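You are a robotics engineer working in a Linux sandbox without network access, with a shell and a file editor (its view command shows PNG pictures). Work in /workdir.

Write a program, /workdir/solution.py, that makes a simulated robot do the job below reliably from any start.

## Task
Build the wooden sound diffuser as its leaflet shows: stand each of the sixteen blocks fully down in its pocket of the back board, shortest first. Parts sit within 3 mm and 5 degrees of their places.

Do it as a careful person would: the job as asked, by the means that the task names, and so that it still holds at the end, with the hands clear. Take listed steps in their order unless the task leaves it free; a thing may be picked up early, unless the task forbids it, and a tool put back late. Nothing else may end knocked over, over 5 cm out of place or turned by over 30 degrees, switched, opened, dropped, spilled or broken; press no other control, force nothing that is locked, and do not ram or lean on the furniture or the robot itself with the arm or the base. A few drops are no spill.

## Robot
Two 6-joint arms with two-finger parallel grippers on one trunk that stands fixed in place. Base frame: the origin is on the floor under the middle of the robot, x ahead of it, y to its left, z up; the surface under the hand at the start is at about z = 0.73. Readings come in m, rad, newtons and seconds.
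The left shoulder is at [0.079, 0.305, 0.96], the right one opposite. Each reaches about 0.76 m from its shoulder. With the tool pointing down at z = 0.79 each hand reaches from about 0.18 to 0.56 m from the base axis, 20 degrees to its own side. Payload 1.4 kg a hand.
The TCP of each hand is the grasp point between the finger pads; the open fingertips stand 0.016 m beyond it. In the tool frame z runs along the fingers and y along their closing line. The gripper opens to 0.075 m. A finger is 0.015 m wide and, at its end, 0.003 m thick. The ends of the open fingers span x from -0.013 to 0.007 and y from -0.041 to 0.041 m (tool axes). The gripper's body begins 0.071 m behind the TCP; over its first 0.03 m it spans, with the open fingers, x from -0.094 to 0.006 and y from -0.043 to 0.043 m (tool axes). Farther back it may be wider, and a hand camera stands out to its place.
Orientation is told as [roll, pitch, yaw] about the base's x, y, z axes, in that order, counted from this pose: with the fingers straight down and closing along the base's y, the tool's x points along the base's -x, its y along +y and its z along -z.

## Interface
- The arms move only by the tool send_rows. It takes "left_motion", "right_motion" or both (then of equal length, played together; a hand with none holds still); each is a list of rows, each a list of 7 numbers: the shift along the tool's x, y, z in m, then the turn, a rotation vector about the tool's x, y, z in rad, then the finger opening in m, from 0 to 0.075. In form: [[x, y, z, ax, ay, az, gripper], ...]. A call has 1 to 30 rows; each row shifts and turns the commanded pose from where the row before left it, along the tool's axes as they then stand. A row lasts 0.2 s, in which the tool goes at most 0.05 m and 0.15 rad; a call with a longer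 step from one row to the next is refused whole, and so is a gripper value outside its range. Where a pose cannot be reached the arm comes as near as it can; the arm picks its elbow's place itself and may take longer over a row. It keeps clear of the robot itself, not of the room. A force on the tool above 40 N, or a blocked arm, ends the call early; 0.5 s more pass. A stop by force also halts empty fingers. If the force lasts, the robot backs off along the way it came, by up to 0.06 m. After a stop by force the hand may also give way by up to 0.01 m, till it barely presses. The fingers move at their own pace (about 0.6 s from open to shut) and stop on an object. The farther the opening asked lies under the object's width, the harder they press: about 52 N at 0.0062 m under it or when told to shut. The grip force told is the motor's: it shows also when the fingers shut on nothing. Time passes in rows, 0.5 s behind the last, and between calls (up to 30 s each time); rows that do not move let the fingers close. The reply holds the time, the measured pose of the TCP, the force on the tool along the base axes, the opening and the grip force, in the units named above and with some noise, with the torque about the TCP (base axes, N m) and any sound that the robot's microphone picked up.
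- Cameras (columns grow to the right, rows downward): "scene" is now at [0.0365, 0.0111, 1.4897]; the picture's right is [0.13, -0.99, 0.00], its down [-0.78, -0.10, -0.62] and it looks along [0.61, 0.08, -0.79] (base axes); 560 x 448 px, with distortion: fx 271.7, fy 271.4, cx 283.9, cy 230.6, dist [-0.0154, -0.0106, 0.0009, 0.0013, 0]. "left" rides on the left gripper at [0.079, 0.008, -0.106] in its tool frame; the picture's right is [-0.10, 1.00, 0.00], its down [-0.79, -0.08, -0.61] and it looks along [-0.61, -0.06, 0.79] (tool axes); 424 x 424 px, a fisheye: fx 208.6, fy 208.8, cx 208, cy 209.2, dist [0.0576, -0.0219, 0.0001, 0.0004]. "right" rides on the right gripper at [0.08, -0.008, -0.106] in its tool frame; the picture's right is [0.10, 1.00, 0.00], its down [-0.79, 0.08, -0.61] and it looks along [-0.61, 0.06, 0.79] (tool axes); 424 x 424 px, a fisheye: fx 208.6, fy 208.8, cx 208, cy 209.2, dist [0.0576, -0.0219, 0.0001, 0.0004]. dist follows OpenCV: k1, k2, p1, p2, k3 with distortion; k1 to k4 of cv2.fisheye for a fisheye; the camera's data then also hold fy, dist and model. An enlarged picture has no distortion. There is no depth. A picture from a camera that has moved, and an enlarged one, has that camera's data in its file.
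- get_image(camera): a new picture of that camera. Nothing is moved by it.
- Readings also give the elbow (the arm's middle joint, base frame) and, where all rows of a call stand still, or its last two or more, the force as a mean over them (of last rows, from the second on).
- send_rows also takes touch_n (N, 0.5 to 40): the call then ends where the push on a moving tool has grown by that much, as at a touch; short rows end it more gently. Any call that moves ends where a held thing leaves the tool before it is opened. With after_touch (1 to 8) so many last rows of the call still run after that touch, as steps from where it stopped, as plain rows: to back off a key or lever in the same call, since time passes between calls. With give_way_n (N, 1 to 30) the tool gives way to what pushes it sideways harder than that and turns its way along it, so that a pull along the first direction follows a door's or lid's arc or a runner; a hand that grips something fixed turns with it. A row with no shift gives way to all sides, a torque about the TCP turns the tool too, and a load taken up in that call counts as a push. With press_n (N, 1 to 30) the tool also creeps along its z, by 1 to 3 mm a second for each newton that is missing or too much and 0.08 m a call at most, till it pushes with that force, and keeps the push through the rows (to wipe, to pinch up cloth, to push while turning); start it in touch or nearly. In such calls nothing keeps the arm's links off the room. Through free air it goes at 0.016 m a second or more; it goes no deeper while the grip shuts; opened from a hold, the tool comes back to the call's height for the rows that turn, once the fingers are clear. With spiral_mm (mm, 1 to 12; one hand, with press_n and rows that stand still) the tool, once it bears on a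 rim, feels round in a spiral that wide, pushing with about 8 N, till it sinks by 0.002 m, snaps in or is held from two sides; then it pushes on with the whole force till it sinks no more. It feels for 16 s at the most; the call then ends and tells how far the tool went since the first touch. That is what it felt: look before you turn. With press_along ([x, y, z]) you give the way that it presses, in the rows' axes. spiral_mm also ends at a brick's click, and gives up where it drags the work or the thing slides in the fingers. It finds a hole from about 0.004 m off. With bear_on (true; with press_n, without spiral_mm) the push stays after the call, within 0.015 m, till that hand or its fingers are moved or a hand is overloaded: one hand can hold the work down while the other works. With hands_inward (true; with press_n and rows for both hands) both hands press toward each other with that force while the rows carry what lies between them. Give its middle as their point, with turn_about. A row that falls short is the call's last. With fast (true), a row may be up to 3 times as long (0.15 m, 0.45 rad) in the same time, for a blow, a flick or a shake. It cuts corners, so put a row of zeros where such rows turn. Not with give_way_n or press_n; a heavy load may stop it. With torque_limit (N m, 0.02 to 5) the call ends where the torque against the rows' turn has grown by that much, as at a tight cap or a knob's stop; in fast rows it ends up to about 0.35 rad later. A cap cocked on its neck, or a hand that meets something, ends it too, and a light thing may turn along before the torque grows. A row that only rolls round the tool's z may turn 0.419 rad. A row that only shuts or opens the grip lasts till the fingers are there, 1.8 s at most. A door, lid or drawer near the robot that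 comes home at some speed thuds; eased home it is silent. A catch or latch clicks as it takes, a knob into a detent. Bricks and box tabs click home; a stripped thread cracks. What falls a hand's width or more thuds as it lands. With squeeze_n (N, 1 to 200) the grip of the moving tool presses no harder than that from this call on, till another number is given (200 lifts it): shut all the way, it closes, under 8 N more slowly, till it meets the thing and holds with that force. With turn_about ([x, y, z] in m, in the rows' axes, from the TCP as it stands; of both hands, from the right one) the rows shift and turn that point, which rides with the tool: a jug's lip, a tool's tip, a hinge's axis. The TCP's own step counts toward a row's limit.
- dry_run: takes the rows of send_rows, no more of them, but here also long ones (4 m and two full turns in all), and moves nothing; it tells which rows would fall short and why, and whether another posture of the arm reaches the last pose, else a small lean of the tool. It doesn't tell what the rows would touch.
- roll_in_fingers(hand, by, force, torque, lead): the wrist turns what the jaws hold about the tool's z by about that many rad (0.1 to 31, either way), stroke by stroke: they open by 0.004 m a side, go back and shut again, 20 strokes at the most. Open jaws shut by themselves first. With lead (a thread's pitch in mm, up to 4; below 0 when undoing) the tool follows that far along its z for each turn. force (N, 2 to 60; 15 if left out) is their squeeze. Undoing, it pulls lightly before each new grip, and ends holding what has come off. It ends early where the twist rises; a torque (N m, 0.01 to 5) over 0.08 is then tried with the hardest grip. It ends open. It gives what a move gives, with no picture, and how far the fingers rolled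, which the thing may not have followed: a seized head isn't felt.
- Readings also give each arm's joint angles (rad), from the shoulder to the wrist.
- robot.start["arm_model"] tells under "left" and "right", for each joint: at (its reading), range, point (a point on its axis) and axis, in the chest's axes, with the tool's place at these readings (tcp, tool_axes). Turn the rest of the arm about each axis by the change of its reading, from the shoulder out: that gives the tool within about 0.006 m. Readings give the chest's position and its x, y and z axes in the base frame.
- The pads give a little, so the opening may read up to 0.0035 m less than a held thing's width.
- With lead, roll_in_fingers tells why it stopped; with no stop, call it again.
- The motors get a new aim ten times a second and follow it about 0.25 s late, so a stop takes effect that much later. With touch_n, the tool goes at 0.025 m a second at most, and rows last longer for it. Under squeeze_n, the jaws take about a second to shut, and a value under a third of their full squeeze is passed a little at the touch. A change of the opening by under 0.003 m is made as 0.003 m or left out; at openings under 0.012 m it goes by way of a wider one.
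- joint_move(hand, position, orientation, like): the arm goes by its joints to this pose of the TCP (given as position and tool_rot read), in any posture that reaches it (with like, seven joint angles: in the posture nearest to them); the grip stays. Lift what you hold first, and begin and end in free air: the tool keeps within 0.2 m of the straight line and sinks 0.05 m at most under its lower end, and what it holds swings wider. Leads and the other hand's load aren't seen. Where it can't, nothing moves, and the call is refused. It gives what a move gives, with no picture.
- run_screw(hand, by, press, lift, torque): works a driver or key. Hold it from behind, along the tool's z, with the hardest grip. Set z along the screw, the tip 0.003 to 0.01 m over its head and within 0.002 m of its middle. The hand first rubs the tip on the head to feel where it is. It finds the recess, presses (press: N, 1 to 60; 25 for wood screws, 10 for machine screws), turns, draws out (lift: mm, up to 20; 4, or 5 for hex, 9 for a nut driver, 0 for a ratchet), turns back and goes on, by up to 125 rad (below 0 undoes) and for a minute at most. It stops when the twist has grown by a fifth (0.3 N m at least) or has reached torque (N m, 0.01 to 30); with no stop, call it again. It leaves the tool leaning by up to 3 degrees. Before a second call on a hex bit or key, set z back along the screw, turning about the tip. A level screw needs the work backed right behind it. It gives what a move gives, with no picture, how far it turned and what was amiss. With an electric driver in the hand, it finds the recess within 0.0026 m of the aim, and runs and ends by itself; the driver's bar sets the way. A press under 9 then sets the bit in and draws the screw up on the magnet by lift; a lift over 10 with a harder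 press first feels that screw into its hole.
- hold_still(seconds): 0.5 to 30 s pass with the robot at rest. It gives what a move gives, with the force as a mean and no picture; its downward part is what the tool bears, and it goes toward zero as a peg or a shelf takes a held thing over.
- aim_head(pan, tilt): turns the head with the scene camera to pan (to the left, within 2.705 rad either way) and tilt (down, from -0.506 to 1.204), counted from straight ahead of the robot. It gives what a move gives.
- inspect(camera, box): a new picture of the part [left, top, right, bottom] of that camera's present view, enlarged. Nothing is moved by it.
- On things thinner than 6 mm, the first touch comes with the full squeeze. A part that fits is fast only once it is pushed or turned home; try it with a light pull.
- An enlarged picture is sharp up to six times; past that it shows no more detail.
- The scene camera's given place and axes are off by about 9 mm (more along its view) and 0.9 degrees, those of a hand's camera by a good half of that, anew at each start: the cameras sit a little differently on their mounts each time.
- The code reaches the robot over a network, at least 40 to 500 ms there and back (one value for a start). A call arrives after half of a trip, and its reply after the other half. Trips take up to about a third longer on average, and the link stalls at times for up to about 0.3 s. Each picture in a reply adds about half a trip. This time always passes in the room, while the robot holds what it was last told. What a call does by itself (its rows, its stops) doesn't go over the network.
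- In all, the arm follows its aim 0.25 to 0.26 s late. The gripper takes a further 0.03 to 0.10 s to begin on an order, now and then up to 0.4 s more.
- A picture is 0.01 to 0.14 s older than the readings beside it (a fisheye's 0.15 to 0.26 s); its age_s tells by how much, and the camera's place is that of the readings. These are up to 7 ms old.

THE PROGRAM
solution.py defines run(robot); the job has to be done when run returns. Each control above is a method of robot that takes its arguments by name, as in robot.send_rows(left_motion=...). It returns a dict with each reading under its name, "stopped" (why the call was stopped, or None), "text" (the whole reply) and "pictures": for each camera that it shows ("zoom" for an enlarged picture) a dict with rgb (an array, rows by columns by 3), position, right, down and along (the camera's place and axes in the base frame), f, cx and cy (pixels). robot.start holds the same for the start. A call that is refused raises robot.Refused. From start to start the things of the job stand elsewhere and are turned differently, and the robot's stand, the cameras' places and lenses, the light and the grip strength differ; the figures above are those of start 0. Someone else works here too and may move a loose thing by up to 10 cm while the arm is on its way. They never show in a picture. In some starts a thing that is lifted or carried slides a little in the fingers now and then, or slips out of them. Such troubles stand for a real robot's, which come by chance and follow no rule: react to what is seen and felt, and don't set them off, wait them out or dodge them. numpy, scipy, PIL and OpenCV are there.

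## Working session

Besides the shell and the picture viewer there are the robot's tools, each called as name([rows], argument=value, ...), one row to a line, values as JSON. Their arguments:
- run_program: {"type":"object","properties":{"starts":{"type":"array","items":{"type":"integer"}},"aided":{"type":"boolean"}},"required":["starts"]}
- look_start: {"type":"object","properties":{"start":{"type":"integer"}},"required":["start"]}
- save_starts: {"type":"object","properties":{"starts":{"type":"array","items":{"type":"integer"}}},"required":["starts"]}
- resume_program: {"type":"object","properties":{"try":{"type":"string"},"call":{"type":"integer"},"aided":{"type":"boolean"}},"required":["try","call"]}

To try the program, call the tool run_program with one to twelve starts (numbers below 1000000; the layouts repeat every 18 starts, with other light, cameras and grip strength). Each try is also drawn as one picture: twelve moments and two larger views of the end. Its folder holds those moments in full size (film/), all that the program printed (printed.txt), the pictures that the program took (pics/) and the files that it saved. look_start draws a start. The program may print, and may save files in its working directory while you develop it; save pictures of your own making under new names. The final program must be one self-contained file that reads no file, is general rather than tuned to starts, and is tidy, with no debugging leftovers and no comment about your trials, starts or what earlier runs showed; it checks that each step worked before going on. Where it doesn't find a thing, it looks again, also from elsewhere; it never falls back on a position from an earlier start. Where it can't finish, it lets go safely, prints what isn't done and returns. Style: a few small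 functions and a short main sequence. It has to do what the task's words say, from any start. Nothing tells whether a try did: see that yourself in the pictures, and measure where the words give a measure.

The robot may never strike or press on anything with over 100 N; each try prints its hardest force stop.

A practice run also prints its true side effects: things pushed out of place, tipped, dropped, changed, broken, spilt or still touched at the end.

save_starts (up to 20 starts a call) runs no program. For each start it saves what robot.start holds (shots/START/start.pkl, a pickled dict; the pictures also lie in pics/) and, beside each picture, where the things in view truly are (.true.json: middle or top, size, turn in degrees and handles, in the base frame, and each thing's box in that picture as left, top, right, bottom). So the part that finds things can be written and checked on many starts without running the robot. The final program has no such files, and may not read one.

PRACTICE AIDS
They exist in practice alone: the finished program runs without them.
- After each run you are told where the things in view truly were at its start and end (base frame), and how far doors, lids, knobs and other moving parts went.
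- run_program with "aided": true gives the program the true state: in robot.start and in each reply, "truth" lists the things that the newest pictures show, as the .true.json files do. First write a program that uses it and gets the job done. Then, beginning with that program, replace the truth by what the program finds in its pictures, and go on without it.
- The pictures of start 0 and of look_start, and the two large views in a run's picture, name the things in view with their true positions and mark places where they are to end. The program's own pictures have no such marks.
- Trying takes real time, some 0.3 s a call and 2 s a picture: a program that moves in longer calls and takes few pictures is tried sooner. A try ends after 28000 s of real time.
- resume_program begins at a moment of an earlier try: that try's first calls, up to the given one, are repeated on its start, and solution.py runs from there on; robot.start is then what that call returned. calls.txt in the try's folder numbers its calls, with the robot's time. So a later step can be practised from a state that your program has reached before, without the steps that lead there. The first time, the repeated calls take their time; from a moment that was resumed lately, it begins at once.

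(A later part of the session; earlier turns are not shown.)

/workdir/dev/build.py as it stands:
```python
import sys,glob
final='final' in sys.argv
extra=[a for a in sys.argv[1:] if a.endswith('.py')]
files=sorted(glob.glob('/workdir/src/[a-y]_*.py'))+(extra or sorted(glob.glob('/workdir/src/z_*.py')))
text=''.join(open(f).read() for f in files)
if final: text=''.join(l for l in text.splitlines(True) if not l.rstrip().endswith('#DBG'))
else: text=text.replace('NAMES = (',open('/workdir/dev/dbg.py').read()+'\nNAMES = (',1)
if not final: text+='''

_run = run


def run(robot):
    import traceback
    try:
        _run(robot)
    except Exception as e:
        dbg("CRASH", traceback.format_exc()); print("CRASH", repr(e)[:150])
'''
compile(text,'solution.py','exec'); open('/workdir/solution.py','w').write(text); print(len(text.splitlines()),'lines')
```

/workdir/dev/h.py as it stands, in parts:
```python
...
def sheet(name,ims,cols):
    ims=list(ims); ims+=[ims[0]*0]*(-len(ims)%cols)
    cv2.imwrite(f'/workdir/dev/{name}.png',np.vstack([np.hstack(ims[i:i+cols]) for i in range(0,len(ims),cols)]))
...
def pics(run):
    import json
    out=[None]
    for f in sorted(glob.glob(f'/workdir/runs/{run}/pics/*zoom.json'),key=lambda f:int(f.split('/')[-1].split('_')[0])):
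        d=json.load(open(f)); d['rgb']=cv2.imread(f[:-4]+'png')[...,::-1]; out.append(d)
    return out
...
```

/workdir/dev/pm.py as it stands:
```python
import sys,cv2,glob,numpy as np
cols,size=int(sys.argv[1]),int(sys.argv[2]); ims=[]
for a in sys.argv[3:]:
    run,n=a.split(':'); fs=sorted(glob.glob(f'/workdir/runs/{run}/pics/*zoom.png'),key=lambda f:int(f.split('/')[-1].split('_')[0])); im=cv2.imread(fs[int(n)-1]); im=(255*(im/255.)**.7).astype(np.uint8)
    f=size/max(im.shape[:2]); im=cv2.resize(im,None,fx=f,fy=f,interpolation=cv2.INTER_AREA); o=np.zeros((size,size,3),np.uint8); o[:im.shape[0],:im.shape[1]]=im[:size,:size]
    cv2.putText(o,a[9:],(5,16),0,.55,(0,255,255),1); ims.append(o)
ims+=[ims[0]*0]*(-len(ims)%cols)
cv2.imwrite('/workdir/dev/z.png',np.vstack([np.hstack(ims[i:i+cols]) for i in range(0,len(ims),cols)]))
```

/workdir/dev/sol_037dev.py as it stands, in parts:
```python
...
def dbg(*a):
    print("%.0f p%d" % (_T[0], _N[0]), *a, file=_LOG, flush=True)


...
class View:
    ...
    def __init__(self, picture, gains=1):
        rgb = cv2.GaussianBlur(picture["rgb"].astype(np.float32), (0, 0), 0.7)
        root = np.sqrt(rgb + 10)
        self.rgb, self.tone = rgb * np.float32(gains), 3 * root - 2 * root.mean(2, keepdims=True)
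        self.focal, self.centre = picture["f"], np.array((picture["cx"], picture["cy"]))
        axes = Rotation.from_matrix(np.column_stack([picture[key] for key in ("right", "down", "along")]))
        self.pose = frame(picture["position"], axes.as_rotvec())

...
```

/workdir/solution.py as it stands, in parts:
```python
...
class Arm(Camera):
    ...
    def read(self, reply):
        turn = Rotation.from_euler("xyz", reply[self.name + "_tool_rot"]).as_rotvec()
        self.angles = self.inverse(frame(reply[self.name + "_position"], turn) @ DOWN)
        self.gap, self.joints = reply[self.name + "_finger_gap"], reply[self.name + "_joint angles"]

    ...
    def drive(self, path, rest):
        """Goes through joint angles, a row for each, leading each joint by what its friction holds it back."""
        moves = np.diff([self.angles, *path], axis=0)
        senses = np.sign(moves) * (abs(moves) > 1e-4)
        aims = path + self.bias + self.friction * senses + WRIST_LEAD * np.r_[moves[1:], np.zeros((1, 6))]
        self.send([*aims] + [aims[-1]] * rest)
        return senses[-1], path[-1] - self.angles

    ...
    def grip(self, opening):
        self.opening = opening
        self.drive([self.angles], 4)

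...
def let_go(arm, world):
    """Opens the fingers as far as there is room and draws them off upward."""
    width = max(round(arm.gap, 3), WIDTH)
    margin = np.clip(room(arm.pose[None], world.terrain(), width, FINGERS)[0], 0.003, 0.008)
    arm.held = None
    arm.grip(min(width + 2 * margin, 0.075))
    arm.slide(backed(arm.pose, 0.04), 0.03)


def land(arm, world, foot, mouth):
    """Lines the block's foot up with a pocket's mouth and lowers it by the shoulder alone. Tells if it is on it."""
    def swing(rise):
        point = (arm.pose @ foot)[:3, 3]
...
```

View /workdir/dev/z.png

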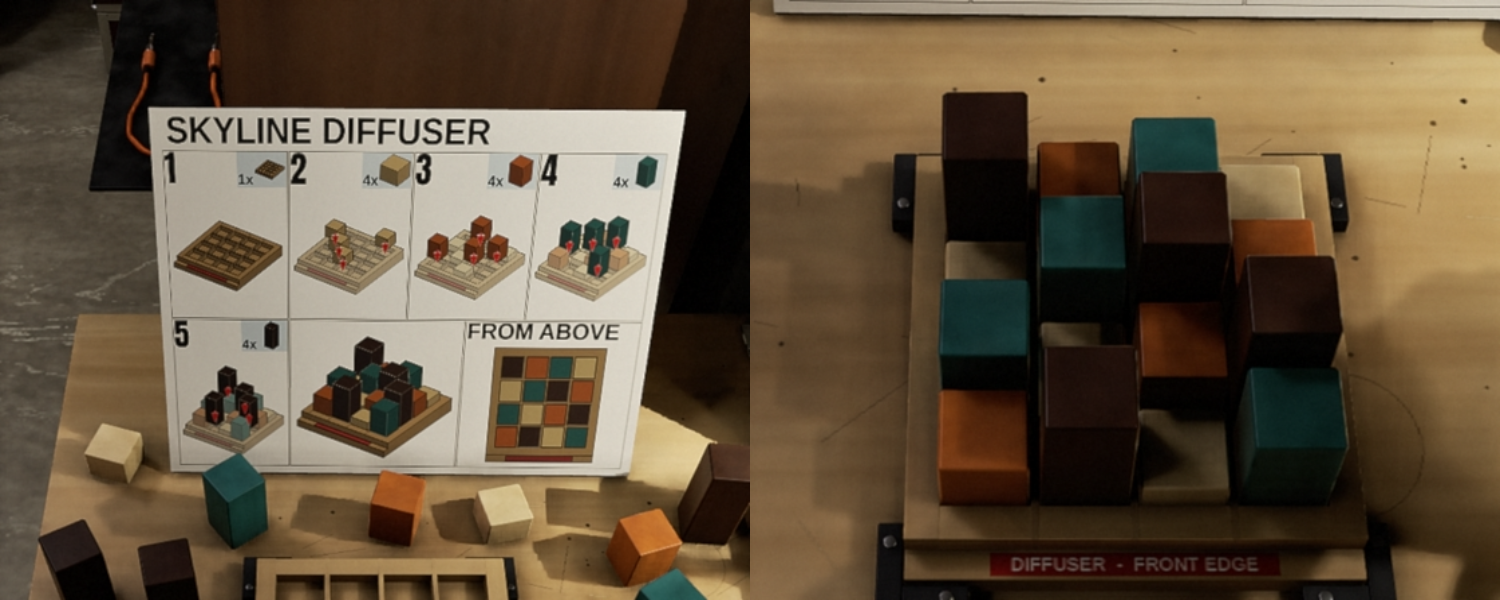

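run_program(starts=[487,488,495,498,501,503,521,490,499,489,502,492])

```text
start 487: the program ran to its end; ended at 1034 s after 643 calls; force stops 0; side effects: none; picture: runs/038_start487/film.png
truly, at the start (base frame, m): pale diffuser block middle [0.568, -0.334, 0.745], turned 166.0 degrees; pale diffuser block middle [0.431, 0.109, 0.745], turned -92.0 degrees; pale diffuser block middle [0.412, 0.19, 0.745], turned 89.0 degrees; pale diffuser block middle [0.594, -0.21, 0.745], turned -98.0 degrees; orange diffuser block middle [0.592, 0.147, 0.755], turned -146.0 degrees; orange diffuser block middle [0.304, -0.29, 0.755], turned -137.0 degrees; orange diffuser block middle [0.519, -0.205, 0.755], turned 3.0 degrees; orange diffuser block middle [0.588, 0.033, 0.755], turned -59.0 degrees; teal diffuser block middle [0.456, -0.235, 0.765], turned -161.0 degrees; teal diffuser block middle [0.379, -0.21, 0.765], turned 20.0 degrees; teal diffuser block middle [0.293, -0.212, 0.765], turned -73.0 degrees; teal diffuser block middle [0.302, 0.122, 0.765], turned 1.0 degrees; dark diffuser block middle [0.422, -0.32, 0.775], turned 14.0 degrees; dark diffuser block middle [0.362, 0.126, 0.775], turned 78.0 degrees; dark diffuser block middle [0.493, 0.133, 0.775], turned 8.0 degrees; dark diffuser block middle [0.567, -0.086, 0.775], turned -100.0 degrees
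truly, at the end (base frame, m): pale diffuser block middle [0.443, 0.02, 0.76], turned 180.0 degrees; pale diffuser block middle [0.353, -0.07, 0.76], turned 180.0 degrees; pale diffuser block middle [0.398, -0.025, 0.76], turned -90.0 degrees; pale diffuser block middle [0.488, -0.114, 0.76], turned -90.0 degrees; orange diffuser block middle [0.353, 0.02, 0.77], turned 90.0 degrees; orange diffuser block middle [0.443, -0.114, 0.77], turned -90.0 degrees; orange diffuser block middle [0.398, -0.07, 0.77], turned 90.0 degrees; orange diffuser block middle [0.488, -0.025, 0.77], turned -90.0 degrees; teal diffuser block middle [0.443, -0.024, 0.78], turned 180.0 degrees; teal diffuser block middle [0.488, -0.069, 0.78], turned 0.0 degrees; teal diffuser block middle [0.398, 0.02, 0.78], turned 0.0 degrees; teal diffuser block middle [0.353, -0.114, 0.78], turned -1.0 degrees; dark diffuser block middle [0.443, -0.07, 0.79], turned 0.0 degrees; dark diffuser block middle [0.353, -0.025, 0.79], turned 0.0 degrees; dark diffuser block middle [0.488, 0.02, 0.79], turned 0.0 degrees; dark diffuser block middle [0.398, -0.114, 0.79], turned 1.0 degrees
All sixteen blocks are in their pockets.

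start 488: the program ran to its end; ended at 826 s after 506 calls; force stops 0; side effects: none; picture: runs/038_start488/film.png
truly, at the start (base frame, m): pale diffuser block middle [0.576, -0.211, 0.745], turned 51.0 degrees; pale diffuser block middle [0.398, 0.113, 0.745], turned 101.0 degrees; pale diffuser block middle [0.587, 0.103, 0.745], turned -160.0 degrees; pale diffuser block middle [0.59, -0.318, 0.745], turned -164.0 degrees; orange diffuser block middle [0.476, 0.185, 0.755], turned -71.0 degrees; orange diffuser block middle [0.462, -0.213, 0.755], turned 164.0 degrees; orange diffuser block middle [0.326, -0.32, 0.755], turned 143.0 degrees; orange diffuser block middle [0.374, 0.205, 0.755], turned 32.0 degrees; teal diffuser block middle [0.581, 0.0, 0.765], turned 51.0 degrees; teal diffuser block middle [0.378, -0.228, 0.765], turned 175.0 degrees; teal diffuser block middle [0.298, -0.247, 0.765], turned -53.0 degrees; teal diffuser block middle [0.503, 0.112, 0.765], turned 3.0 degrees; dark diffuser block middle [0.429, -0.311, 0.775], turned -15.0 degrees; dark diffuser block middle [0.275, 0.12, 0.775], turned -173.0 degrees; dark diffuser block middle [0.266, 0.194, 0.775], turned 179.0 degrees; dark diffuser block middle [0.585, -0.085, 0.775], turned -91.0 degrees
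truly, at the end (base frame, m): pale diffuser block middle [0.442, 0.02, 0.76], turned 0.0 degrees; pale diffuser block middle [0.398, -0.025, 0.76], turned 90.0 degrees; pale diffuser block middle [0.353, -0.07, 0.76], turned 89.0 degrees; pale diffuser block middle [0.488, -0.114, 0.76], turned -90.0 degrees; orange diffuser block middle [0.488, -0.025, 0.77], turned 0.0 degrees; orange diffuser block middle [0.398, -0.07, 0.77], turned -90.0 degrees; orange diffuser block middle [0.443, -0.114, 0.77], turned 180.0 degrees; orange diffuser block middle [0.353, 0.02, 0.77], turned 0.0 degrees; teal diffuser block middle [0.442, -0.025, 0.78], turned -1.0 degrees; teal diffuser block middle [0.487, -0.07, 0.78], turned -90.0 degrees; teal diffuser block middle [0.353, -0.114, 0.78], turned -90.0 degrees; teal diffuser block middle [0.398, 0.02, 0.78], turned 0.0 degrees; dark diffuser block middle [0.443, -0.069, 0.79], turned 0.0 degrees; dark diffuser block middle [0.353, -0.025, 0.79], turned 180.0 degrees; dark diffuser block middle [0.487, 0.02, 0.79], turned -90.0 degrees; dark diffuser block middle [0.397, -0.114, 0.79], turned -90.0 degrees
All sixteen blocks are in their pockets.

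start 495: the program ran to its end; ended at 992 s after 665 calls; force stops 0; side effects: none; picture: runs/038_start495/film.png
truly, at the start (base frame, m): pale diffuser block middle [0.629, -0.182, 0.745], turned 57.0 degrees; pale diffuser block middle [0.425, 0.113, 0.745], turned -79.0 degrees; pale diffuser block middle [0.336, 0.185, 0.745], turned 86.0 degrees; pale diffuser block middle [0.638, -0.107, 0.745], turned 40.0 degrees; orange diffuser block middle [0.318, 0.121, 0.755], turned 52.0 degrees; orange diffuser block middle [0.481, -0.291, 0.755], turned 84.0 degrees; orange diffuser block middle [0.542, -0.217, 0.755], turned -128.0 degrees; orange diffuser block middle [0.614, -0.021, 0.755], turned 3.0 degrees; teal diffuser block middle [0.487, 0.112, 0.765], turned -99.0 degrees; teal diffuser block middle [0.399, -0.216, 0.765], turned -173.0 degrees; teal diffuser block middle [0.4, -0.287, 0.765], turned -49.0 degrees; teal diffuser block middle [0.618, 0.071, 0.765], turned -172.0 degrees; dark diffuser block middle [0.466, -0.204, 0.775], turned -102.0 degrees; dark diffuser block middle [0.535, 0.202, 0.775], turned 13.0 degrees; dark diffuser block middle [0.405, 0.193, 0.775], turned 100.0 degrees; dark diffuser block middle [0.612, -0.305, 0.775], turned 87.0 degrees
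truly, at the end (base frame, m): pale diffuser block middle [0.538, -0.114, 0.76], turned 90.0 degrees; pale diffuser block middle [0.493, 0.02, 0.76], turned -90.0 degrees; pale diffuser block middle [0.403, -0.069, 0.76], turned 90.0 degrees; pale diffuser block middle [0.448, -0.025, 0.76], turned 0.0 degrees; orange diffuser block middle [0.403, 0.02, 0.77], turned 90.0 degrees; orange diffuser block middle [0.493, -0.114, 0.77], turned 90.0 degrees; orange diffuser block middle [0.448, -0.069, 0.77], turned -90.0 degrees; orange diffuser block middle [0.538, -0.024, 0.77], turned 0.0 degrees; teal diffuser block middle [0.448, 0.02, 0.78], turned -90.0 degrees; teal diffuser block middle [0.493, -0.024, 0.78], turned -90.0 degrees; teal diffuser block middle [0.538, -0.069, 0.78], turned 0.0 degrees; teal diffuser block middle [0.404, -0.114, 0.78], turned 90.0 degrees; dark diffuser block middle [0.448, -0.114, 0.79], turned -91.0 degrees; dark diffuser block middle [0.538, 0.02, 0.79], turned 0.0 degrees; dark diffuser block middle [0.403, -0.025, 0.79], turned 0.0 degrees; dark diffuser block middle [0.493, -0.069, 0.79], turned 180.0 degrees
Trying anew: the block is no longer where it was.
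Trying anew: stopped in row 7 (right hand): the held thing left the tool; the commanded pose is now the measured one.
All sixteen blocks are in their pockets.

start 498: the program ran to its end; ended at 1251 s after 676 calls; force stops 0; side effects: none; picture: runs/038_start498/film.png
truly, at the start (base frame, m): pale diffuser block middle [0.382, -0.229, 0.745], turned 117.0 degrees; pale diffuser block middle [0.371, 0.2, 0.745], turned -89.0 degrees; pale diffuser block middle [0.243, 0.207, 0.745], turned 42.0 degrees; pale diffuser block middle [0.535, -0.147, 0.745], turned 142.0 degrees; orange diffuser block middle [0.498, 0.121, 0.755], turned -72.0 degrees; orange diffuser block middle [0.249, -0.312, 0.755], turned 46.0 degrees; orange diffuser block middle [0.521, -0.32, 0.755], turned 95.0 degrees; orange diffuser block middle [0.536, 0.02, 0.755], turned 65.0 degrees; teal diffuser block middle [0.518, 0.206, 0.765], turned 30.0 degrees; teal diffuser block middle [0.256, -0.215, 0.765], turned 102.0 degrees; teal diffuser block middle [0.399, -0.33, 0.765], turned -108.0 degrees; teal diffuser block middle [0.387, 0.139, 0.765], turned 92.0 degrees; dark diffuser block middle [0.494, -0.252, 0.775], turned -173.0 degrees; dark diffuser block middle [0.324, 0.123, 0.775], turned -103.0 degrees; dark diffuser block middle [0.228, 0.13, 0.775], turned -91.0 degrees; dark diffuser block middle [0.544, -0.052, 0.775], turned -82.0 degrees
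truly, at the end (base frame, m): pale diffuser block middle [0.347, -0.024, 0.76], turned -90.0 degrees; pale diffuser block middle [0.392, 0.021, 0.76], turned -180.0 degrees; pale diffuser block middle [0.303, -0.069, 0.76], turned -90.0 degrees; pale diffuser block middle [0.437, -0.113, 0.76], turned -180.0 degrees; orange diffuser block middle [0.437, -0.024, 0.77], turned 0.0 degrees; orange diffuser block middle [0.348, -0.069, 0.77], turned 180.0 degrees; orange diffuser block middle [0.392, -0.113, 0.77], turned 180.0 degrees; orange diffuser block middle [0.303, 0.021, 0.77], turned 90.0 degrees; teal diffuser block middle [0.347, 0.021, 0.78], turned 0.0 degrees; teal diffuser block middle [0.393, -0.024, 0.78], turned 90.0 degrees; teal diffuser block middle [0.437, -0.069, 0.78], turned -90.0 degrees; teal diffuser block middle [0.303, -0.114, 0.78], turned 0.0 degrees; dark diffuser block middle [0.392, -0.069, 0.79], turned -90.0 degrees; dark diffuser block middle [0.437, 0.021, 0.79], turned -90.0 degrees; dark diffuser block middle [0.303, -0.024, 0.79], turned -179.0 degrees; dark diffuser block middle [0.348, -0.114, 0.79], turned 0.0 degrees
Trying anew: the block is no longer where it was.
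Trying anew: the block turns between the fingers.
All sixteen blocks are in their pockets.

start 501: the program ran to its end; ended at 974 s after 550 calls; force stops 0; side effects: none; picture: runs/038_start501/film.png
truly, at the start (base frame, m): pale diffuser block middle [0.352, -0.144, 0.745], turned -82.0 degrees; pale diffuser block middle [0.359, 0.25, 0.745], turned -34.0 degrees; pale diffuser block middle [0.284, 0.226, 0.745], turned 117.0 degrees; pale diffuser block middle [0.233, -0.171, 0.745], turned 3.0 degrees; orange diffuser block middle [0.49, 0.244, 0.755], turned 33.0 degrees; orange diffuser block middle [0.386, -0.233, 0.755], turned 136.0 degrees; orange diffuser block middle [0.189, -0.258, 0.755], turned -10.0 degrees; orange diffuser block middle [0.473, 0.004, 0.755], turned 140.0 degrees; teal diffuser block middle [0.412, 0.169, 0.765], turned -30.0 degrees; teal diffuser block middle [0.491, -0.108, 0.765], turned 155.0 degrees; teal diffuser block middle [0.29, -0.227, 0.765], turned 87.0 degrees; teal diffuser block middle [0.491, 0.125, 0.765], turned 155.0 degrees; dark diffuser block middle [0.479, -0.189, 0.775], turned 49.0 degrees; dark diffuser block middle [0.333, 0.156, 0.775], turned 133.0 degrees; dark diffuser block middle [0.197, 0.182, 0.775], turned -25.0 degrees; dark diffuser block middle [0.482, -0.277, 0.775], turned 142.0 degrees
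truly, at the end (base frame, m): pale diffuser block middle [0.253, -0.02, 0.76], turned -90.0 degrees; pale diffuser block middle [0.342, 0.07, 0.76], turned -89.0 degrees; pale diffuser block middle [0.387, -0.064, 0.76], turned 90.0 degrees; pale diffuser block middle [0.298, 0.026, 0.76], turned 0.0 degrees; orange diffuser block middle [0.342, -0.065, 0.77], turned 90.0 degrees; orange diffuser block middle [0.253, 0.07, 0.77], turned -90.0 degrees; orange diffuser block middle [0.298, -0.019, 0.77], turned 90.0 degrees; orange diffuser block middle [0.387, 0.025, 0.77], turned 180.0 degrees; teal diffuser block middle [0.298, 0.07, 0.78], turned -1.0 degrees; teal diffuser block middle [0.342, 0.025, 0.78], turned -180.0 degrees; teal diffuser block middle [0.388, -0.02, 0.78], turned 90.0 degrees; teal diffuser block middle [0.253, -0.064, 0.78], turned 89.0 degrees; dark diffuser block middle [0.298, -0.064, 0.79], turned 0.0 degrees; dark diffuser block middle [0.387, 0.07, 0.79], turned 180.0 degrees; dark diffuser block middle [0.253, 0.025, 0.79], turned -90.0 degrees; dark diffuser block middle [0.342, -0.02, 0.79], turned 179.0 degrees
All sixteen blocks are in their pockets.

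start 503: the program ran to its end; ended at 917 s after 575 calls; force stops 0; side effects: none; picture: runs/038_start503/film.png
truly, at the start (base frame, m): pale diffuser block middle [0.409, -0.206, 0.745], turned -84.0 degrees; pale diffuser block middle [0.329, 0.153, 0.745], turned -179.0 degrees; pale diffuser block middle [0.199, 0.214, 0.745], turned 0.0 degrees; pale diffuser block middle [0.49, -0.33, 0.745], turned 74.0 degrees; orange diffuser block middle [0.483, 0.036, 0.755], turned -155.0 degrees; orange diffuser block middle [0.255, -0.321, 0.755], turned 63.0 degrees; orange diffuser block middle [0.491, -0.26, 0.755], turned -137.0 degrees; orange diffuser block middle [0.493, 0.143, 0.755], turned 96.0 degrees; teal diffuser block middle [0.397, 0.13, 0.765], turned -98.0 degrees; teal diffuser block middle [0.356, -0.294, 0.765], turned 34.0 degrees; teal diffuser block middle [0.26, -0.235, 0.765], turned -5.0 degrees; teal diffuser block middle [0.456, 0.204, 0.765], turned -7.0 degrees; dark diffuser block middle [0.338, -0.216, 0.775], turned -96.0 degrees; dark diffuser block middle [0.483, -0.092, 0.775], turned 120.0 degrees; dark diffuser block middle [0.259, 0.134, 0.775], turned 170.0 degrees; dark diffuser block middle [0.483, -0.163, 0.775], turned -65.0 degrees
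truly, at the end (base frame, m): pale diffuser block middle [0.253, -0.07, 0.76], turned 0.0 degrees; pale diffuser block middle [0.342, 0.02, 0.76], turned 89.0 degrees; pale diffuser block middle [0.297, -0.025, 0.76], turned 0.0 degrees; pale diffuser block middle [0.387, -0.114, 0.76], turned 0.0 degrees; orange diffuser block middle [0.387, -0.025, 0.77], turned 179.0 degrees; orange diffuser block middle [0.252, 0.02, 0.77], turned 90.0 degrees; orange diffuser block middle [0.342, -0.114, 0.77], turned -90.0 degrees; orange diffuser block middle [0.298, -0.069, 0.77], turned 90.0 degrees; teal diffuser block middle [0.297, 0.02, 0.78], turned -90.0 degrees; teal diffuser block middle [0.387, -0.069, 0.78], turned -180.0 degrees; teal diffuser block middle [0.342, -0.024, 0.78], turned -90.0 degrees; teal diffuser block middle [0.253, -0.115, 0.78], turned -90.0 degrees; dark diffuser block middle [0.343, -0.069, 0.79], turned -90.0 degrees; dark diffuser block middle [0.297, -0.115, 0.79], turned 90.0 degrees; dark diffuser block middle [0.253, -0.025, 0.79], turned 90.0 degrees; dark diffuser block middle [0.387, 0.02, 0.79], turned 0.0 degrees
All sixteen blocks are in their pockets.

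start 521: the program ran to its end; ended at 805 s after 528 calls; force stops 0; side effects: none; picture: runs/038_start521/film.png
truly, at the start (base frame, m): pale diffuser block middle [0.409, -0.206, 0.745], turned -84.0 degrees; pale diffuser block middle [0.329, 0.153, 0.745], turned -179.0 degrees; pale diffuser block middle [0.199, 0.214, 0.745], turned 0.0 degrees; pale diffuser block middle [0.49, -0.33, 0.745], turned 74.0 degrees; orange diffuser block middle [0.483, 0.036, 0.755], turned -155.0 degrees; orange diffuser block middle [0.255, -0.32, 0.755], turned 63.0 degrees; orange diffuser block middle [0.491, -0.26, 0.755], turned -137.0 degrees; orange diffuser block middle [0.493, 0.143, 0.755], turned 96.0 degrees; teal diffuser block middle [0.397, 0.13, 0.765], turned -98.0 degrees; teal diffuser block middle [0.356, -0.294, 0.765], turned 34.0 degrees; teal diffuser block middle [0.26, -0.235, 0.765], turned -5.0 degrees; teal diffuser block middle [0.456, 0.204, 0.765], turned -7.0 degrees; dark diffuser block middle [0.338, -0.215, 0.775], turned -96.0 degrees; dark diffuser block middle [0.483, -0.091, 0.775], turned 120.0 degrees; dark diffuser block middle [0.259, 0.134, 0.775], turned 170.0 degrees; dark diffuser block middle [0.483, -0.163, 0.775], turned -65.0 degrees
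truly, at the end (base frame, m): pale diffuser block middle [0.387, -0.114, 0.76], turned -90.0 degrees; pale diffuser block middle [0.343, 0.02, 0.76], turned 90.0 degrees; pale diffuser block middle [0.298, -0.025, 0.76], turned 0.0 degrees; pale diffuser block middle [0.253, -0.069, 0.76], turned 0.0 degrees; orange diffuser block middle [0.387, -0.024, 0.77], turned 179.0 degrees; orange diffuser block middle [0.297, -0.069, 0.77], turned 90.0 degrees; orange diffuser block middle [0.342, -0.114, 0.77], turned -90.0 degrees; orange diffuser block middle [0.253, 0.02, 0.77], turned 90.0 degrees; teal diffuser block middle [0.297, 0.02, 0.78], turned -90.0 degrees; teal diffuser block middle [0.342, -0.022, 0.781], turned 90.0 degrees; teal diffuser block middle [0.387, -0.069, 0.78], turned 90.0 degrees; teal diffuser block middle [0.253, -0.114, 0.78], turned -90.0 degrees; dark diffuser block middle [0.342, -0.069, 0.79], turned -90.0 degrees; dark diffuser block middle [0.387, 0.02, 0.79], turned 90.0 degrees; dark diffuser block middle [0.253, -0.025, 0.79], turned 90.0 degrees; dark diffuser block middle [0.298, -0.114, 0.79], turned 0.0 degrees
All sixteen blocks are in their pockets.

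start 490: the program ran to its end; ended at 961 s after 570 calls; force stops 0; side effects: none; picture: runs/038_start490/film.png
truly, at the start (base frame, m): pale diffuser block middle [0.344, -0.193, 0.745], turned -12.0 degrees; pale diffuser block middle [0.474, 0.177, 0.745], turned 137.0 degrees; pale diffuser block middle [0.315, 0.114, 0.745], turned -38.0 degrees; pale diffuser block middle [0.476, -0.212, 0.745], turned -31.0 degrees; orange diffuser block middle [0.383, 0.12, 0.755], turned -91.0 degrees; orange diffuser block middle [0.182, -0.228, 0.755], turned -156.0 degrees; orange diffuser block middle [0.185, -0.373, 0.755], turned 0.0 degrees; orange diffuser block middle [0.488, 0.011, 0.755], turned -90.0 degrees; teal diffuser block middle [0.477, -0.085, 0.765], turned 156.0 degrees; teal diffuser block middle [0.504, -0.301, 0.765], turned 82.0 degrees; teal diffuser block middle [0.253, -0.206, 0.765], turned -138.0 degrees; teal diffuser block middle [0.477, 0.094, 0.765], turned 132.0 degrees; dark diffuser block middle [0.248, -0.331, 0.775], turned 111.0 degrees; dark diffuser block middle [0.387, 0.185, 0.775], turned -88.0 degrees; dark diffuser block middle [0.234, 0.143, 0.775], turned -19.0 degrees; dark diffuser block middle [0.411, -0.264, 0.775], turned -179.0 degrees
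truly, at the end (base frame, m): pale diffuser block middle [0.252, -0.069, 0.76], turned 0.0 degrees; pale diffuser block middle [0.297, -0.024, 0.76], turned 90.0 degrees; pale diffuser block middle [0.342, 0.02, 0.76], turned -90.0 degrees; pale diffuser block middle [0.388, -0.115, 0.76], turned -90.0 degrees; orange diffuser block middle [0.387, -0.025, 0.77], turned -90.0 degrees; orange diffuser block middle [0.342, -0.114, 0.77], turned -90.0 degrees; orange diffuser block middle [0.298, -0.069, 0.77], turned 89.0 degrees; orange diffuser block middle [0.253, 0.02, 0.77], turned -91.0 degrees; teal diffuser block middle [0.343, -0.024, 0.78], turned -180.0 degrees; teal diffuser block middle [0.387, -0.07, 0.78], turned 90.0 degrees; teal diffuser block middle [0.253, -0.114, 0.78], turned -180.0 degrees; teal diffuser block middle [0.297, 0.02, 0.78], turned -180.0 degrees; dark diffuser block middle [0.298, -0.114, 0.79], turned 89.0 degrees; dark diffuser block middle [0.387, 0.02, 0.79], turned -90.0 degrees; dark diffuser block middle [0.253, -0.025, 0.79], turned -90.0 degrees; dark diffuser block middle [0.343, -0.07, 0.79], turned -90.0 degrees
All sixteen blocks are in their pockets.

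start 499: the program ran to its end; ended at 1036 s after 627 calls; force stops 0; side effects: none; picture: runs/038_start499/film.png
truly, at the start (base frame, m): pale diffuser block middle [0.306, -0.293, 0.745], turned 172.0 degrees; pale diffuser block middle [0.424, 0.131, 0.745], turned -91.0 degrees; pale diffuser block middle [0.361, 0.184, 0.745], turned 167.0 degrees; pale diffuser block middle [0.591, 0.17, 0.745], turned -163.0 degrees; orange diffuser block middle [0.522, 0.156, 0.755], turned -29.0 degrees; orange diffuser block middle [0.61, -0.336, 0.755], turned -90.0 degrees; orange diffuser block middle [0.505, -0.304, 0.755], turned -14.0 degrees; orange diffuser block middle [0.592, -0.007, 0.755], turned -90.0 degrees; teal diffuser block middle [0.432, 0.199, 0.765], turned 21.0 degrees; teal diffuser block middle [0.585, -0.075, 0.765], turned 164.0 degrees; teal diffuser block middle [0.562, -0.161, 0.765], turned -102.0 degrees; teal diffuser block middle [0.586, 0.083, 0.765], turned -66.0 degrees; dark diffuser block middle [0.377, -0.207, 0.775], turned 116.0 degrees; dark diffuser block middle [0.287, 0.118, 0.775], turned 155.0 degrees; dark diffuser block middle [0.356, 0.113, 0.775], turned -86.0 degrees; dark diffuser block middle [0.491, -0.209, 0.775], turned -91.0 degrees
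truly, at the end (base frame, m): pale diffuser block middle [0.487, -0.114, 0.76], turned 90.0 degrees; pale diffuser block middle [0.443, 0.02, 0.76], turned -90.0 degrees; pale diffuser block middle [0.353, -0.07, 0.76], turned 0.0 degrees; pale diffuser block middle [0.398, -0.025, 0.76], turned -90.0 degrees; orange diffuser block middle [0.353, 0.02, 0.77], turned 0.0 degrees; orange diffuser block middle [0.398, -0.069, 0.77], turned 90.0 degrees; orange diffuser block middle [0.442, -0.114, 0.77], turned -90.0 degrees; orange diffuser block middle [0.487, -0.024, 0.77], turned -90.0 degrees; teal diffuser block middle [0.353, -0.114, 0.78], turned -90.0 degrees; teal diffuser block middle [0.442, -0.025, 0.78], turned 179.0 degrees; teal diffuser block middle [0.487, -0.069, 0.78], turned -91.0 degrees; teal diffuser block middle [0.398, 0.02, 0.78], turned 0.0 degrees; dark diffuser block middle [0.398, -0.114, 0.79], turned 91.0 degrees; dark diffuser block middle [0.353, -0.025, 0.79], turned 89.0 degrees; dark diffuser block middle [0.487, 0.02, 0.79], turned -91.0 degrees; dark diffuser block middle [0.443, -0.07, 0.79], turned -91.0 degrees
All sixteen blocks are in their pockets.

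start 489: the program ran to its end; ended at 1135 s after 796 calls; force stops 0; side effects: wd teal3 on the floor; picture: runs/038_start489/film.png
truly, at the start (base frame, m): pale diffuser block middle [0.314, -0.106, 0.745], turned -77.0 degrees; pale diffuser block middle [0.477, 0.15, 0.745], turned -114.0 degrees; pale diffuser block middle [0.387, 0.221, 0.745], turned -116.0 degrees; pale diffuser block middle [0.48, -0.207, 0.745], turned 136.0 degrees; orange diffuser block middle [0.541, 0.267, 0.755], turned 25.0 degrees; orange diffuser block middle [0.622, -0.17, 0.755], turned -32.0 degrees; orange diffuser block middle [0.619, -0.28, 0.755], turned -120.0 degrees; orange diffuser block middle [0.627, 0.041, 0.755], turned -95.0 degrees; teal diffuser block middle [0.544, 0.2, 0.765], turned -96.0 degrees; teal diffuser block middle [0.367, 0.143, 0.765], turned -180.0 degrees; teal diffuser block middle [0.345, -0.219, 0.765], turned -73.0 degrees; teal diffuser block middle [0.632, 0.101, 0.765], turned -1.0 degrees; dark diffuser block middle [0.553, -0.166, 0.775], turned -19.0 degrees; dark diffuser block middle [0.477, 0.222, 0.775], turned -90.0 degrees; dark diffuser block middle [0.615, 0.224, 0.775], turned 66.0 degrees; dark diffuser block middle [0.634, -0.034, 0.775], turned -83.0 degrees
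truly, at the end (base frame, m): pale diffuser block middle [0.403, -0.019, 0.76], turned -90.0 degrees; pale diffuser block middle [0.492, 0.07, 0.76], turned 0.0 degrees; pale diffuser block middle [0.447, 0.025, 0.76], turned -90.0 degrees; pale diffuser block middle [0.538, -0.064, 0.76], turned 90.0 degrees; orange diffuser block middle [0.403, 0.07, 0.77], turned -90.0 degrees; orange diffuser block middle [0.448, -0.02, 0.77], turned 90.0 degrees; orange diffuser block middle [0.493, -0.064, 0.77], turned -90.0 degrees; orange diffuser block middle [0.538, 0.025, 0.77], turned -90.0 degrees; teal diffuser block middle [0.448, 0.07, 0.78], turned -90.0 degrees; teal diffuser block middle [0.403, -0.065, 0.78], turned 180.0 degrees; teal diffuser block middle [0.538, -0.02, 0.78], turned -90.0 degrees; teal diffuser block middle [0.953, 0.177, 0.02], turned -79.0 degrees; dark diffuser block middle [0.553, -0.166, 0.775], turned -19.0 degrees; dark diffuser block middle [0.477, 0.222, 0.775], turned -90.0 degrees; dark diffuser block middle [0.615, 0.224, 0.775], turned 66.0 degrees; dark diffuser block middle [0.634, -0.034, 0.775], turned -83.0 degrees
Trying anew: stopped in row 10 (left hand): the held thing left the tool; the commanded pose is now the measured one.
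Not done: pockets still empty: teal 1, dark 4

start 502: the program ran to its end; ended at 1165 s after 658 calls; force stops 0; side effects: none; picture: runs/038_start502/film.png
truly, at the start (base frame, m): pale diffuser block middle [0.455, -0.311, 0.745], turned -179.0 degrees; pale diffuser block middle [0.557, 0.12, 0.745], turned 87.0 degrees; pale diffuser block middle [0.507, 0.204, 0.745], turned -145.0 degrees; pale diffuser block middle [0.638, -0.133, 0.745], turned -63.0 degrees; orange diffuser block middle [0.347, 0.121, 0.755], turned 176.0 degrees; orange diffuser block middle [0.56, -0.252, 0.755], turned -89.0 degrees; orange diffuser block middle [0.376, -0.224, 0.755], turned -119.0 degrees; orange diffuser block middle [0.622, -0.034, 0.755], turned -113.0 degrees; teal diffuser block middle [0.623, 0.123, 0.765], turned 19.0 degrees; teal diffuser block middle [0.496, -0.214, 0.765], turned -12.0 degrees; teal diffuser block middle [0.38, -0.312, 0.765], turned -127.0 degrees; teal diffuser block middle [0.413, 0.204, 0.765], turned 159.0 degrees; dark diffuser block middle [0.578, -0.316, 0.775], turned -37.0 degrees; dark diffuser block middle [0.486, 0.129, 0.775], turned 145.0 degrees; dark diffuser block middle [0.41, 0.127, 0.775], turned -72.0 degrees; dark diffuser block middle [0.705, -0.325, 0.775], turned -23.0 degrees
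truly, at the end (base frame, m): pale diffuser block middle [0.538, -0.114, 0.76], turned -180.0 degrees; pale diffuser block middle [0.493, 0.02, 0.76], turned 90.0 degrees; pale diffuser block middle [0.403, -0.069, 0.76], turned 180.0 degrees; pale diffuser block middle [0.448, -0.024, 0.76], turned -90.0 degrees; orange diffuser block middle [0.493, -0.114, 0.77], turned -179.0 degrees; orange diffuser block middle [0.538, -0.024, 0.77], turned 0.0 degrees; orange diffuser block middle [0.403, 0.02, 0.77], turned 0.0 degrees; orange diffuser block middle [0.448, -0.07, 0.77], turned -90.0 degrees; teal diffuser block middle [0.403, -0.114, 0.78], turned -90.0 degrees; teal diffuser block middle [0.537, -0.069, 0.78], turned 0.0 degrees; teal diffuser block middle [0.493, -0.025, 0.78], turned 1.0 degrees; teal diffuser block middle [0.448, 0.02, 0.78], turned 90.0 degrees; dark diffuser block middle [0.448, -0.114, 0.79], turned 0.0 degrees; dark diffuser block middle [0.403, -0.025, 0.79], turned 90.0 degrees; dark diffuser block middle [0.493, -0.069, 0.79], turned -90.0 degrees; dark diffuser block middle [0.538, 0.02, 0.79], turned 90.0 degrees
Trying anew: the fingers do not hold the block.
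All sixteen blocks are in their pockets.

start 492: the program ran to its end; ended at 1069 s after 612 calls; force stops 0; side effects: none; picture: runs/038_start492/film.png
truly, at the start (base frame, m): pale diffuser block middle [0.45, -0.273, 0.745], turned -147.0 degrees; pale diffuser block middle [0.469, 0.2, 0.745], turned -80.0 degrees; pale diffuser block middle [0.283, 0.119, 0.745], turned 66.0 degrees; pale diffuser block middle [0.372, -0.305, 0.745], turned -65.0 degrees; orange diffuser block middle [0.307, 0.186, 0.755], turned 5.0 degrees; orange diffuser block middle [0.358, -0.208, 0.755], turned -90.0 degrees; orange diffuser block middle [0.241, -0.206, 0.755], turned 5.0 degrees; orange diffuser block middle [0.5, 0.12, 0.755], turned -126.0 degrees; teal diffuser block middle [0.537, 0.203, 0.765], turned 98.0 degrees; teal diffuser block middle [0.226, -0.295, 0.765], turned -60.0 degrees; teal diffuser block middle [0.297, -0.276, 0.765], turned 112.0 degrees; teal diffuser block middle [0.52, 0.002, 0.765], turned 22.0 degrees; dark diffuser block middle [0.465, -0.193, 0.775], turned 111.0 degrees; dark diffuser block middle [0.378, 0.193, 0.775], turned 26.0 degrees; dark diffuser block middle [0.428, 0.129, 0.775], turned 171.0 degrees; dark diffuser block middle [0.529, -0.274, 0.775], turned 56.0 degrees
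truly, at the end (base frame, m): pale diffuser block middle [0.348, -0.024, 0.76], turned 180.0 degrees; pale diffuser block middle [0.303, -0.069, 0.76], turned -180.0 degrees; pale diffuser block middle [0.393, 0.021, 0.76], turned 180.0 degrees; pale diffuser block middle [0.437, -0.114, 0.76], turned 90.0 degrees; orange diffuser block middle [0.348, -0.069, 0.77], turned 0.0 degrees; orange diffuser block middle [0.303, 0.021, 0.77], turned 0.0 degrees; orange diffuser block middle [0.393, -0.114, 0.77], turned 90.0 degrees; orange diffuser block middle [0.437, -0.025, 0.77], turned -180.0 degrees; teal diffuser block middle [0.303, -0.114, 0.78], turned 0.0 degrees; teal diffuser block middle [0.393, -0.024, 0.78], turned -90.0 degrees; teal diffuser block middle [0.348, 0.02, 0.78], turned 90.0 degrees; teal diffuser block middle [0.437, -0.07, 0.78], turned 90.0 degrees; dark diffuser block middle [0.392, -0.069, 0.79], turned 180.0 degrees; dark diffuser block middle [0.303, -0.024, 0.79], turned -90.0 degrees; dark diffuser block middle [0.438, 0.02, 0.79], turned 180.0 degrees; dark diffuser block middle [0.348, -0.114, 0.79], turned 90.0 degrees
Trying anew: the block is no longer where it was.
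All sixteen blocks are in their pockets.
```

```bash
cd /workdir
cd dev; head -3 ../runs/038_start489/calls.txt | cut -c1-200; grep -n -i "left the\|stopped" ../runs/038_start489/calls.txt | cut -c1-200 | head -3; python - <<'EOF'
from h import *
P=pics('038_start521')
sc=[(i,p) for i,p in enumerate(P) if p and abs(p['position'][2]-P[1]['position'][2])<0.02]
f=sc[-1][1]['f']; sc=[(i,p) for i,p in sc if abs(p['f']-f)<20]
print([i for i,p in sc][-9:], len(P))
ims=[]
for i,p in sc[-8:]:
    im=np.ascontiguousarray((255*(p['rgb'][...,::-1]/255.)**.65).astype(np.uint8)); h,w=im.shape[:2]
    im=cv2.resize(im[int(.05*h):int(.9*h),int(.15*w):int(.85*w)],(350,340)); cv2.putText(im,str(i),(5,20),0,.7,(0,255,255),2); ims.append(im)
sheet('z',ims,4)
EOF
```

```text
1 2.0 s send_rows
2 5.8 s send_rows
3 6.9 s aim_head
[122, 132, 142, 152, 162, 172, 182, 192, 202] 203
```

View /workdir/dev/z.png

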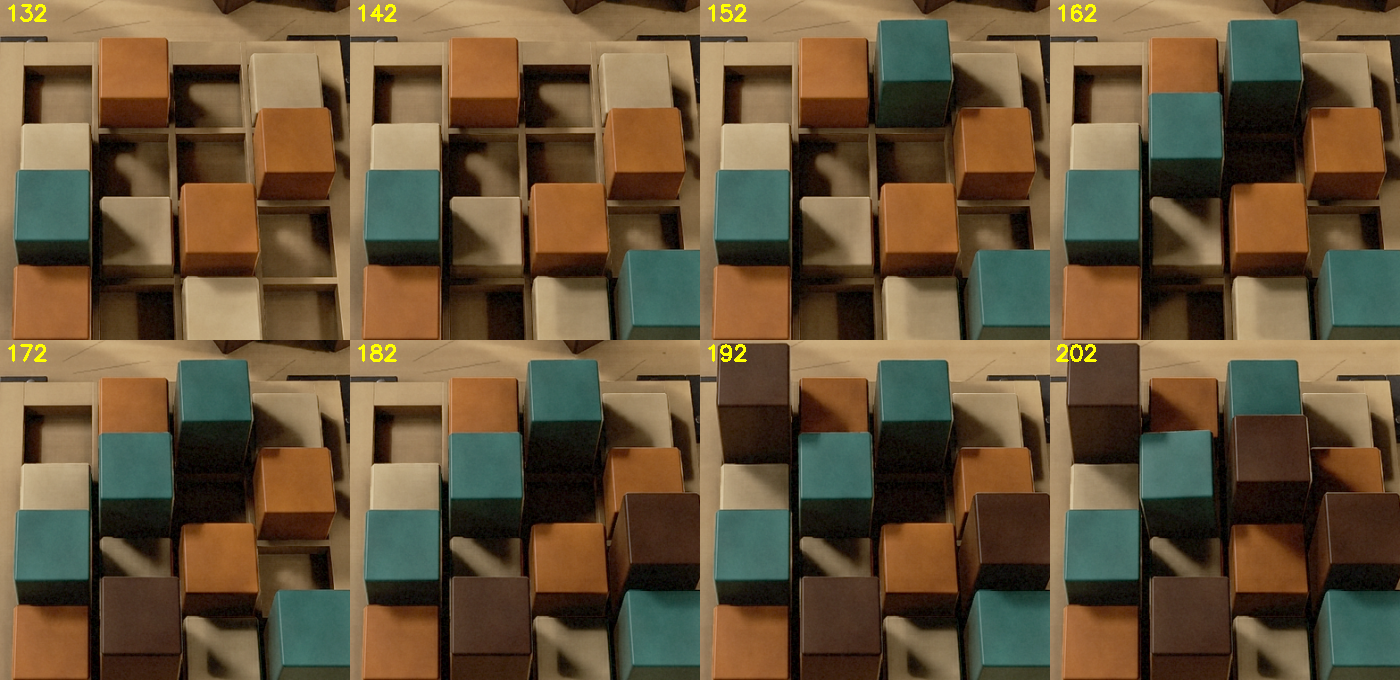

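```bash
cd /workdir/dev; python pm.py 5 300 038_start521:196 038_start521:197 038_start521:198 038_start521:199 038_start521:200; python - <<'EOF'
from h import *
P=pics('038_start521')
for n in range(193,202):
    p=P[n]; print(n,np.round(p['position'],3),np.round(p['right'],2),np.round(p['along'],2))
EOF
```

```text
193 [ 0.239 -0.221  0.96 ] [-0.06  1.   -0.02] [ 0.77  0.03 -0.64]
194 [ 0.239 -0.219  0.941] [-0.04  1.   -0.04] [ 0.76  0.01 -0.65]
195 [ 0.239 -0.219  0.936] [-0.04  1.   -0.04] [ 0.76  0.   -0.65]
196 [ 0.243 -0.084  1.022] [-0.16  0.99 -0.06] [ 0.75  0.08 -0.65]
197 [ 0.243 -0.084  1.022] [-0.16  0.99 -0.06] [ 0.75  0.08 -0.65]
198 [ 0.244 -0.086  0.935] [-0.16  0.99 -0.04] [ 0.76  0.1  -0.64]
199 [ 0.244 -0.086  0.92 ] [-0.15  0.99 -0.05] [ 0.76  0.08 -0.65]
200 [ 0.243 -0.086  0.957] [-0.15  0.99 -0.05] [ 0.76  0.08 -0.65]
201 [0.031 0.    1.482] [ 0. -1.  0.] [ 0.54  0.   -0.84]
```

View /workdir/dev/z.png

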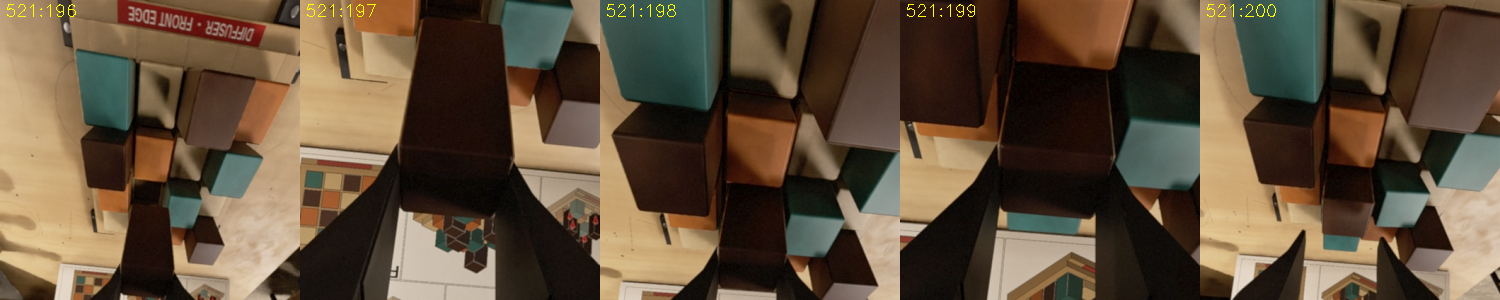

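```bash
cd /workdir/dev; python - <<'EOF'
from h import *
P=pics('038_start489')
head=[i for i,p in enumerate(P) if p and abs(p['position'][2]-P[1]['position'][2])<0.02]
# last ordinary move before the long search
runs=[(a,b) for a,b in zip(head,head[1:]) if b-a>1]
print(runs[-14:])
a=[ (a,b) for a,b in runs if b-a<6][-1]; print(a)
for n in range(a[0]-1,a[1]+1): print(n,np.round(P[n]['position'],3),np.round(P[n]['along'],2),np.round(P[n]['right'],2))
ns=[a[0]-1,a[0]+1,a[0]+2,a[1]-1,a[1]]
ims=[cv2.resize(np.ascontiguousarray((255*(P[n]['rgb'][...,::-1]/255.)**.7).astype(np.uint8)),(375 if n in head else 300,300)) for n in ns]
cv2.imwrite('z.png',np.hstack(ims))
EOF
```

```text
[(67, 76), (77, 83), (84, 93), (94, 100), (101, 110), (111, 117), (118, 127), (128, 137), (138, 156), (157, 166), (167, 171), (172, 217), (218, 260), (261, 305)]
(167, 171)
166 [0.031 0.    1.482] [ 0.54  0.   -0.84] [ 0. -1.  0.]
167 [0.031 0.    1.482] [ 0.54  0.   -0.84] [ 0. -1.  0.]
168 [0.441 0.251 0.92 ] [ 0.91  0.03 -0.42] [-0.01  1.    0.03]
169 [0.442 0.255 0.889] [ 0.91  0.   -0.42] [0.01 1.   0.03]
170 [0.44  0.26  0.882] [ 0.9  -0.   -0.43] [0.02 1.   0.03]
171 [0.031 0.    1.482] [ 0.54  0.   -0.84] [ 0. -1.  0.]
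```

View /workdir/dev/z.png

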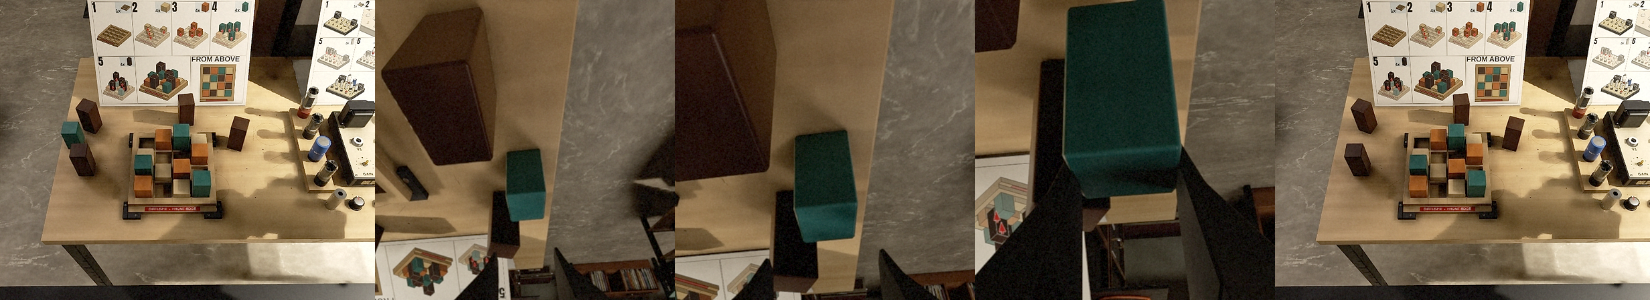

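```bash
cd /workdir; python dev/build.py >/dev/null; python - <<'EOF'
s=open('solution.py').read()
old='''    arm.held = None
    arm.grip(min(width + 2 * margin, 0.075))
'''
new='''    arm.held = None
    p0, relax = arm.pose, len(world.seated) % 2 == int(_FLIP[0])
    if relax:
        arm.drive([arm.angles], 2)
    p1 = arm.pose
    arm.grip(min(width + 2 * margin, 0.075))
    dbg("REL", int(relax), margin, *((p1 - p0)[:3, 3] * 1e3).round(1), *((arm.pose - p0)[:3, 3] * 1e3).round(1), round(1e3 * float((arm.pose - p0)[:3, 3] @ p0[:3, 1]), 1))
'''
assert s.count(old)==1
s=s.replace(old,new).replace('def run(robot):\n','_FLIP = [0]\n\n\ndef run(robot):\n    _FLIP[0] = robot.start["left_position"][0] * 1e4 % 2 > 1\n')
open('solution.py','w').write(s)
EOF
python dev/lint.py | head -2
```

```text
undefined set()
unused {None, 'time'}
```

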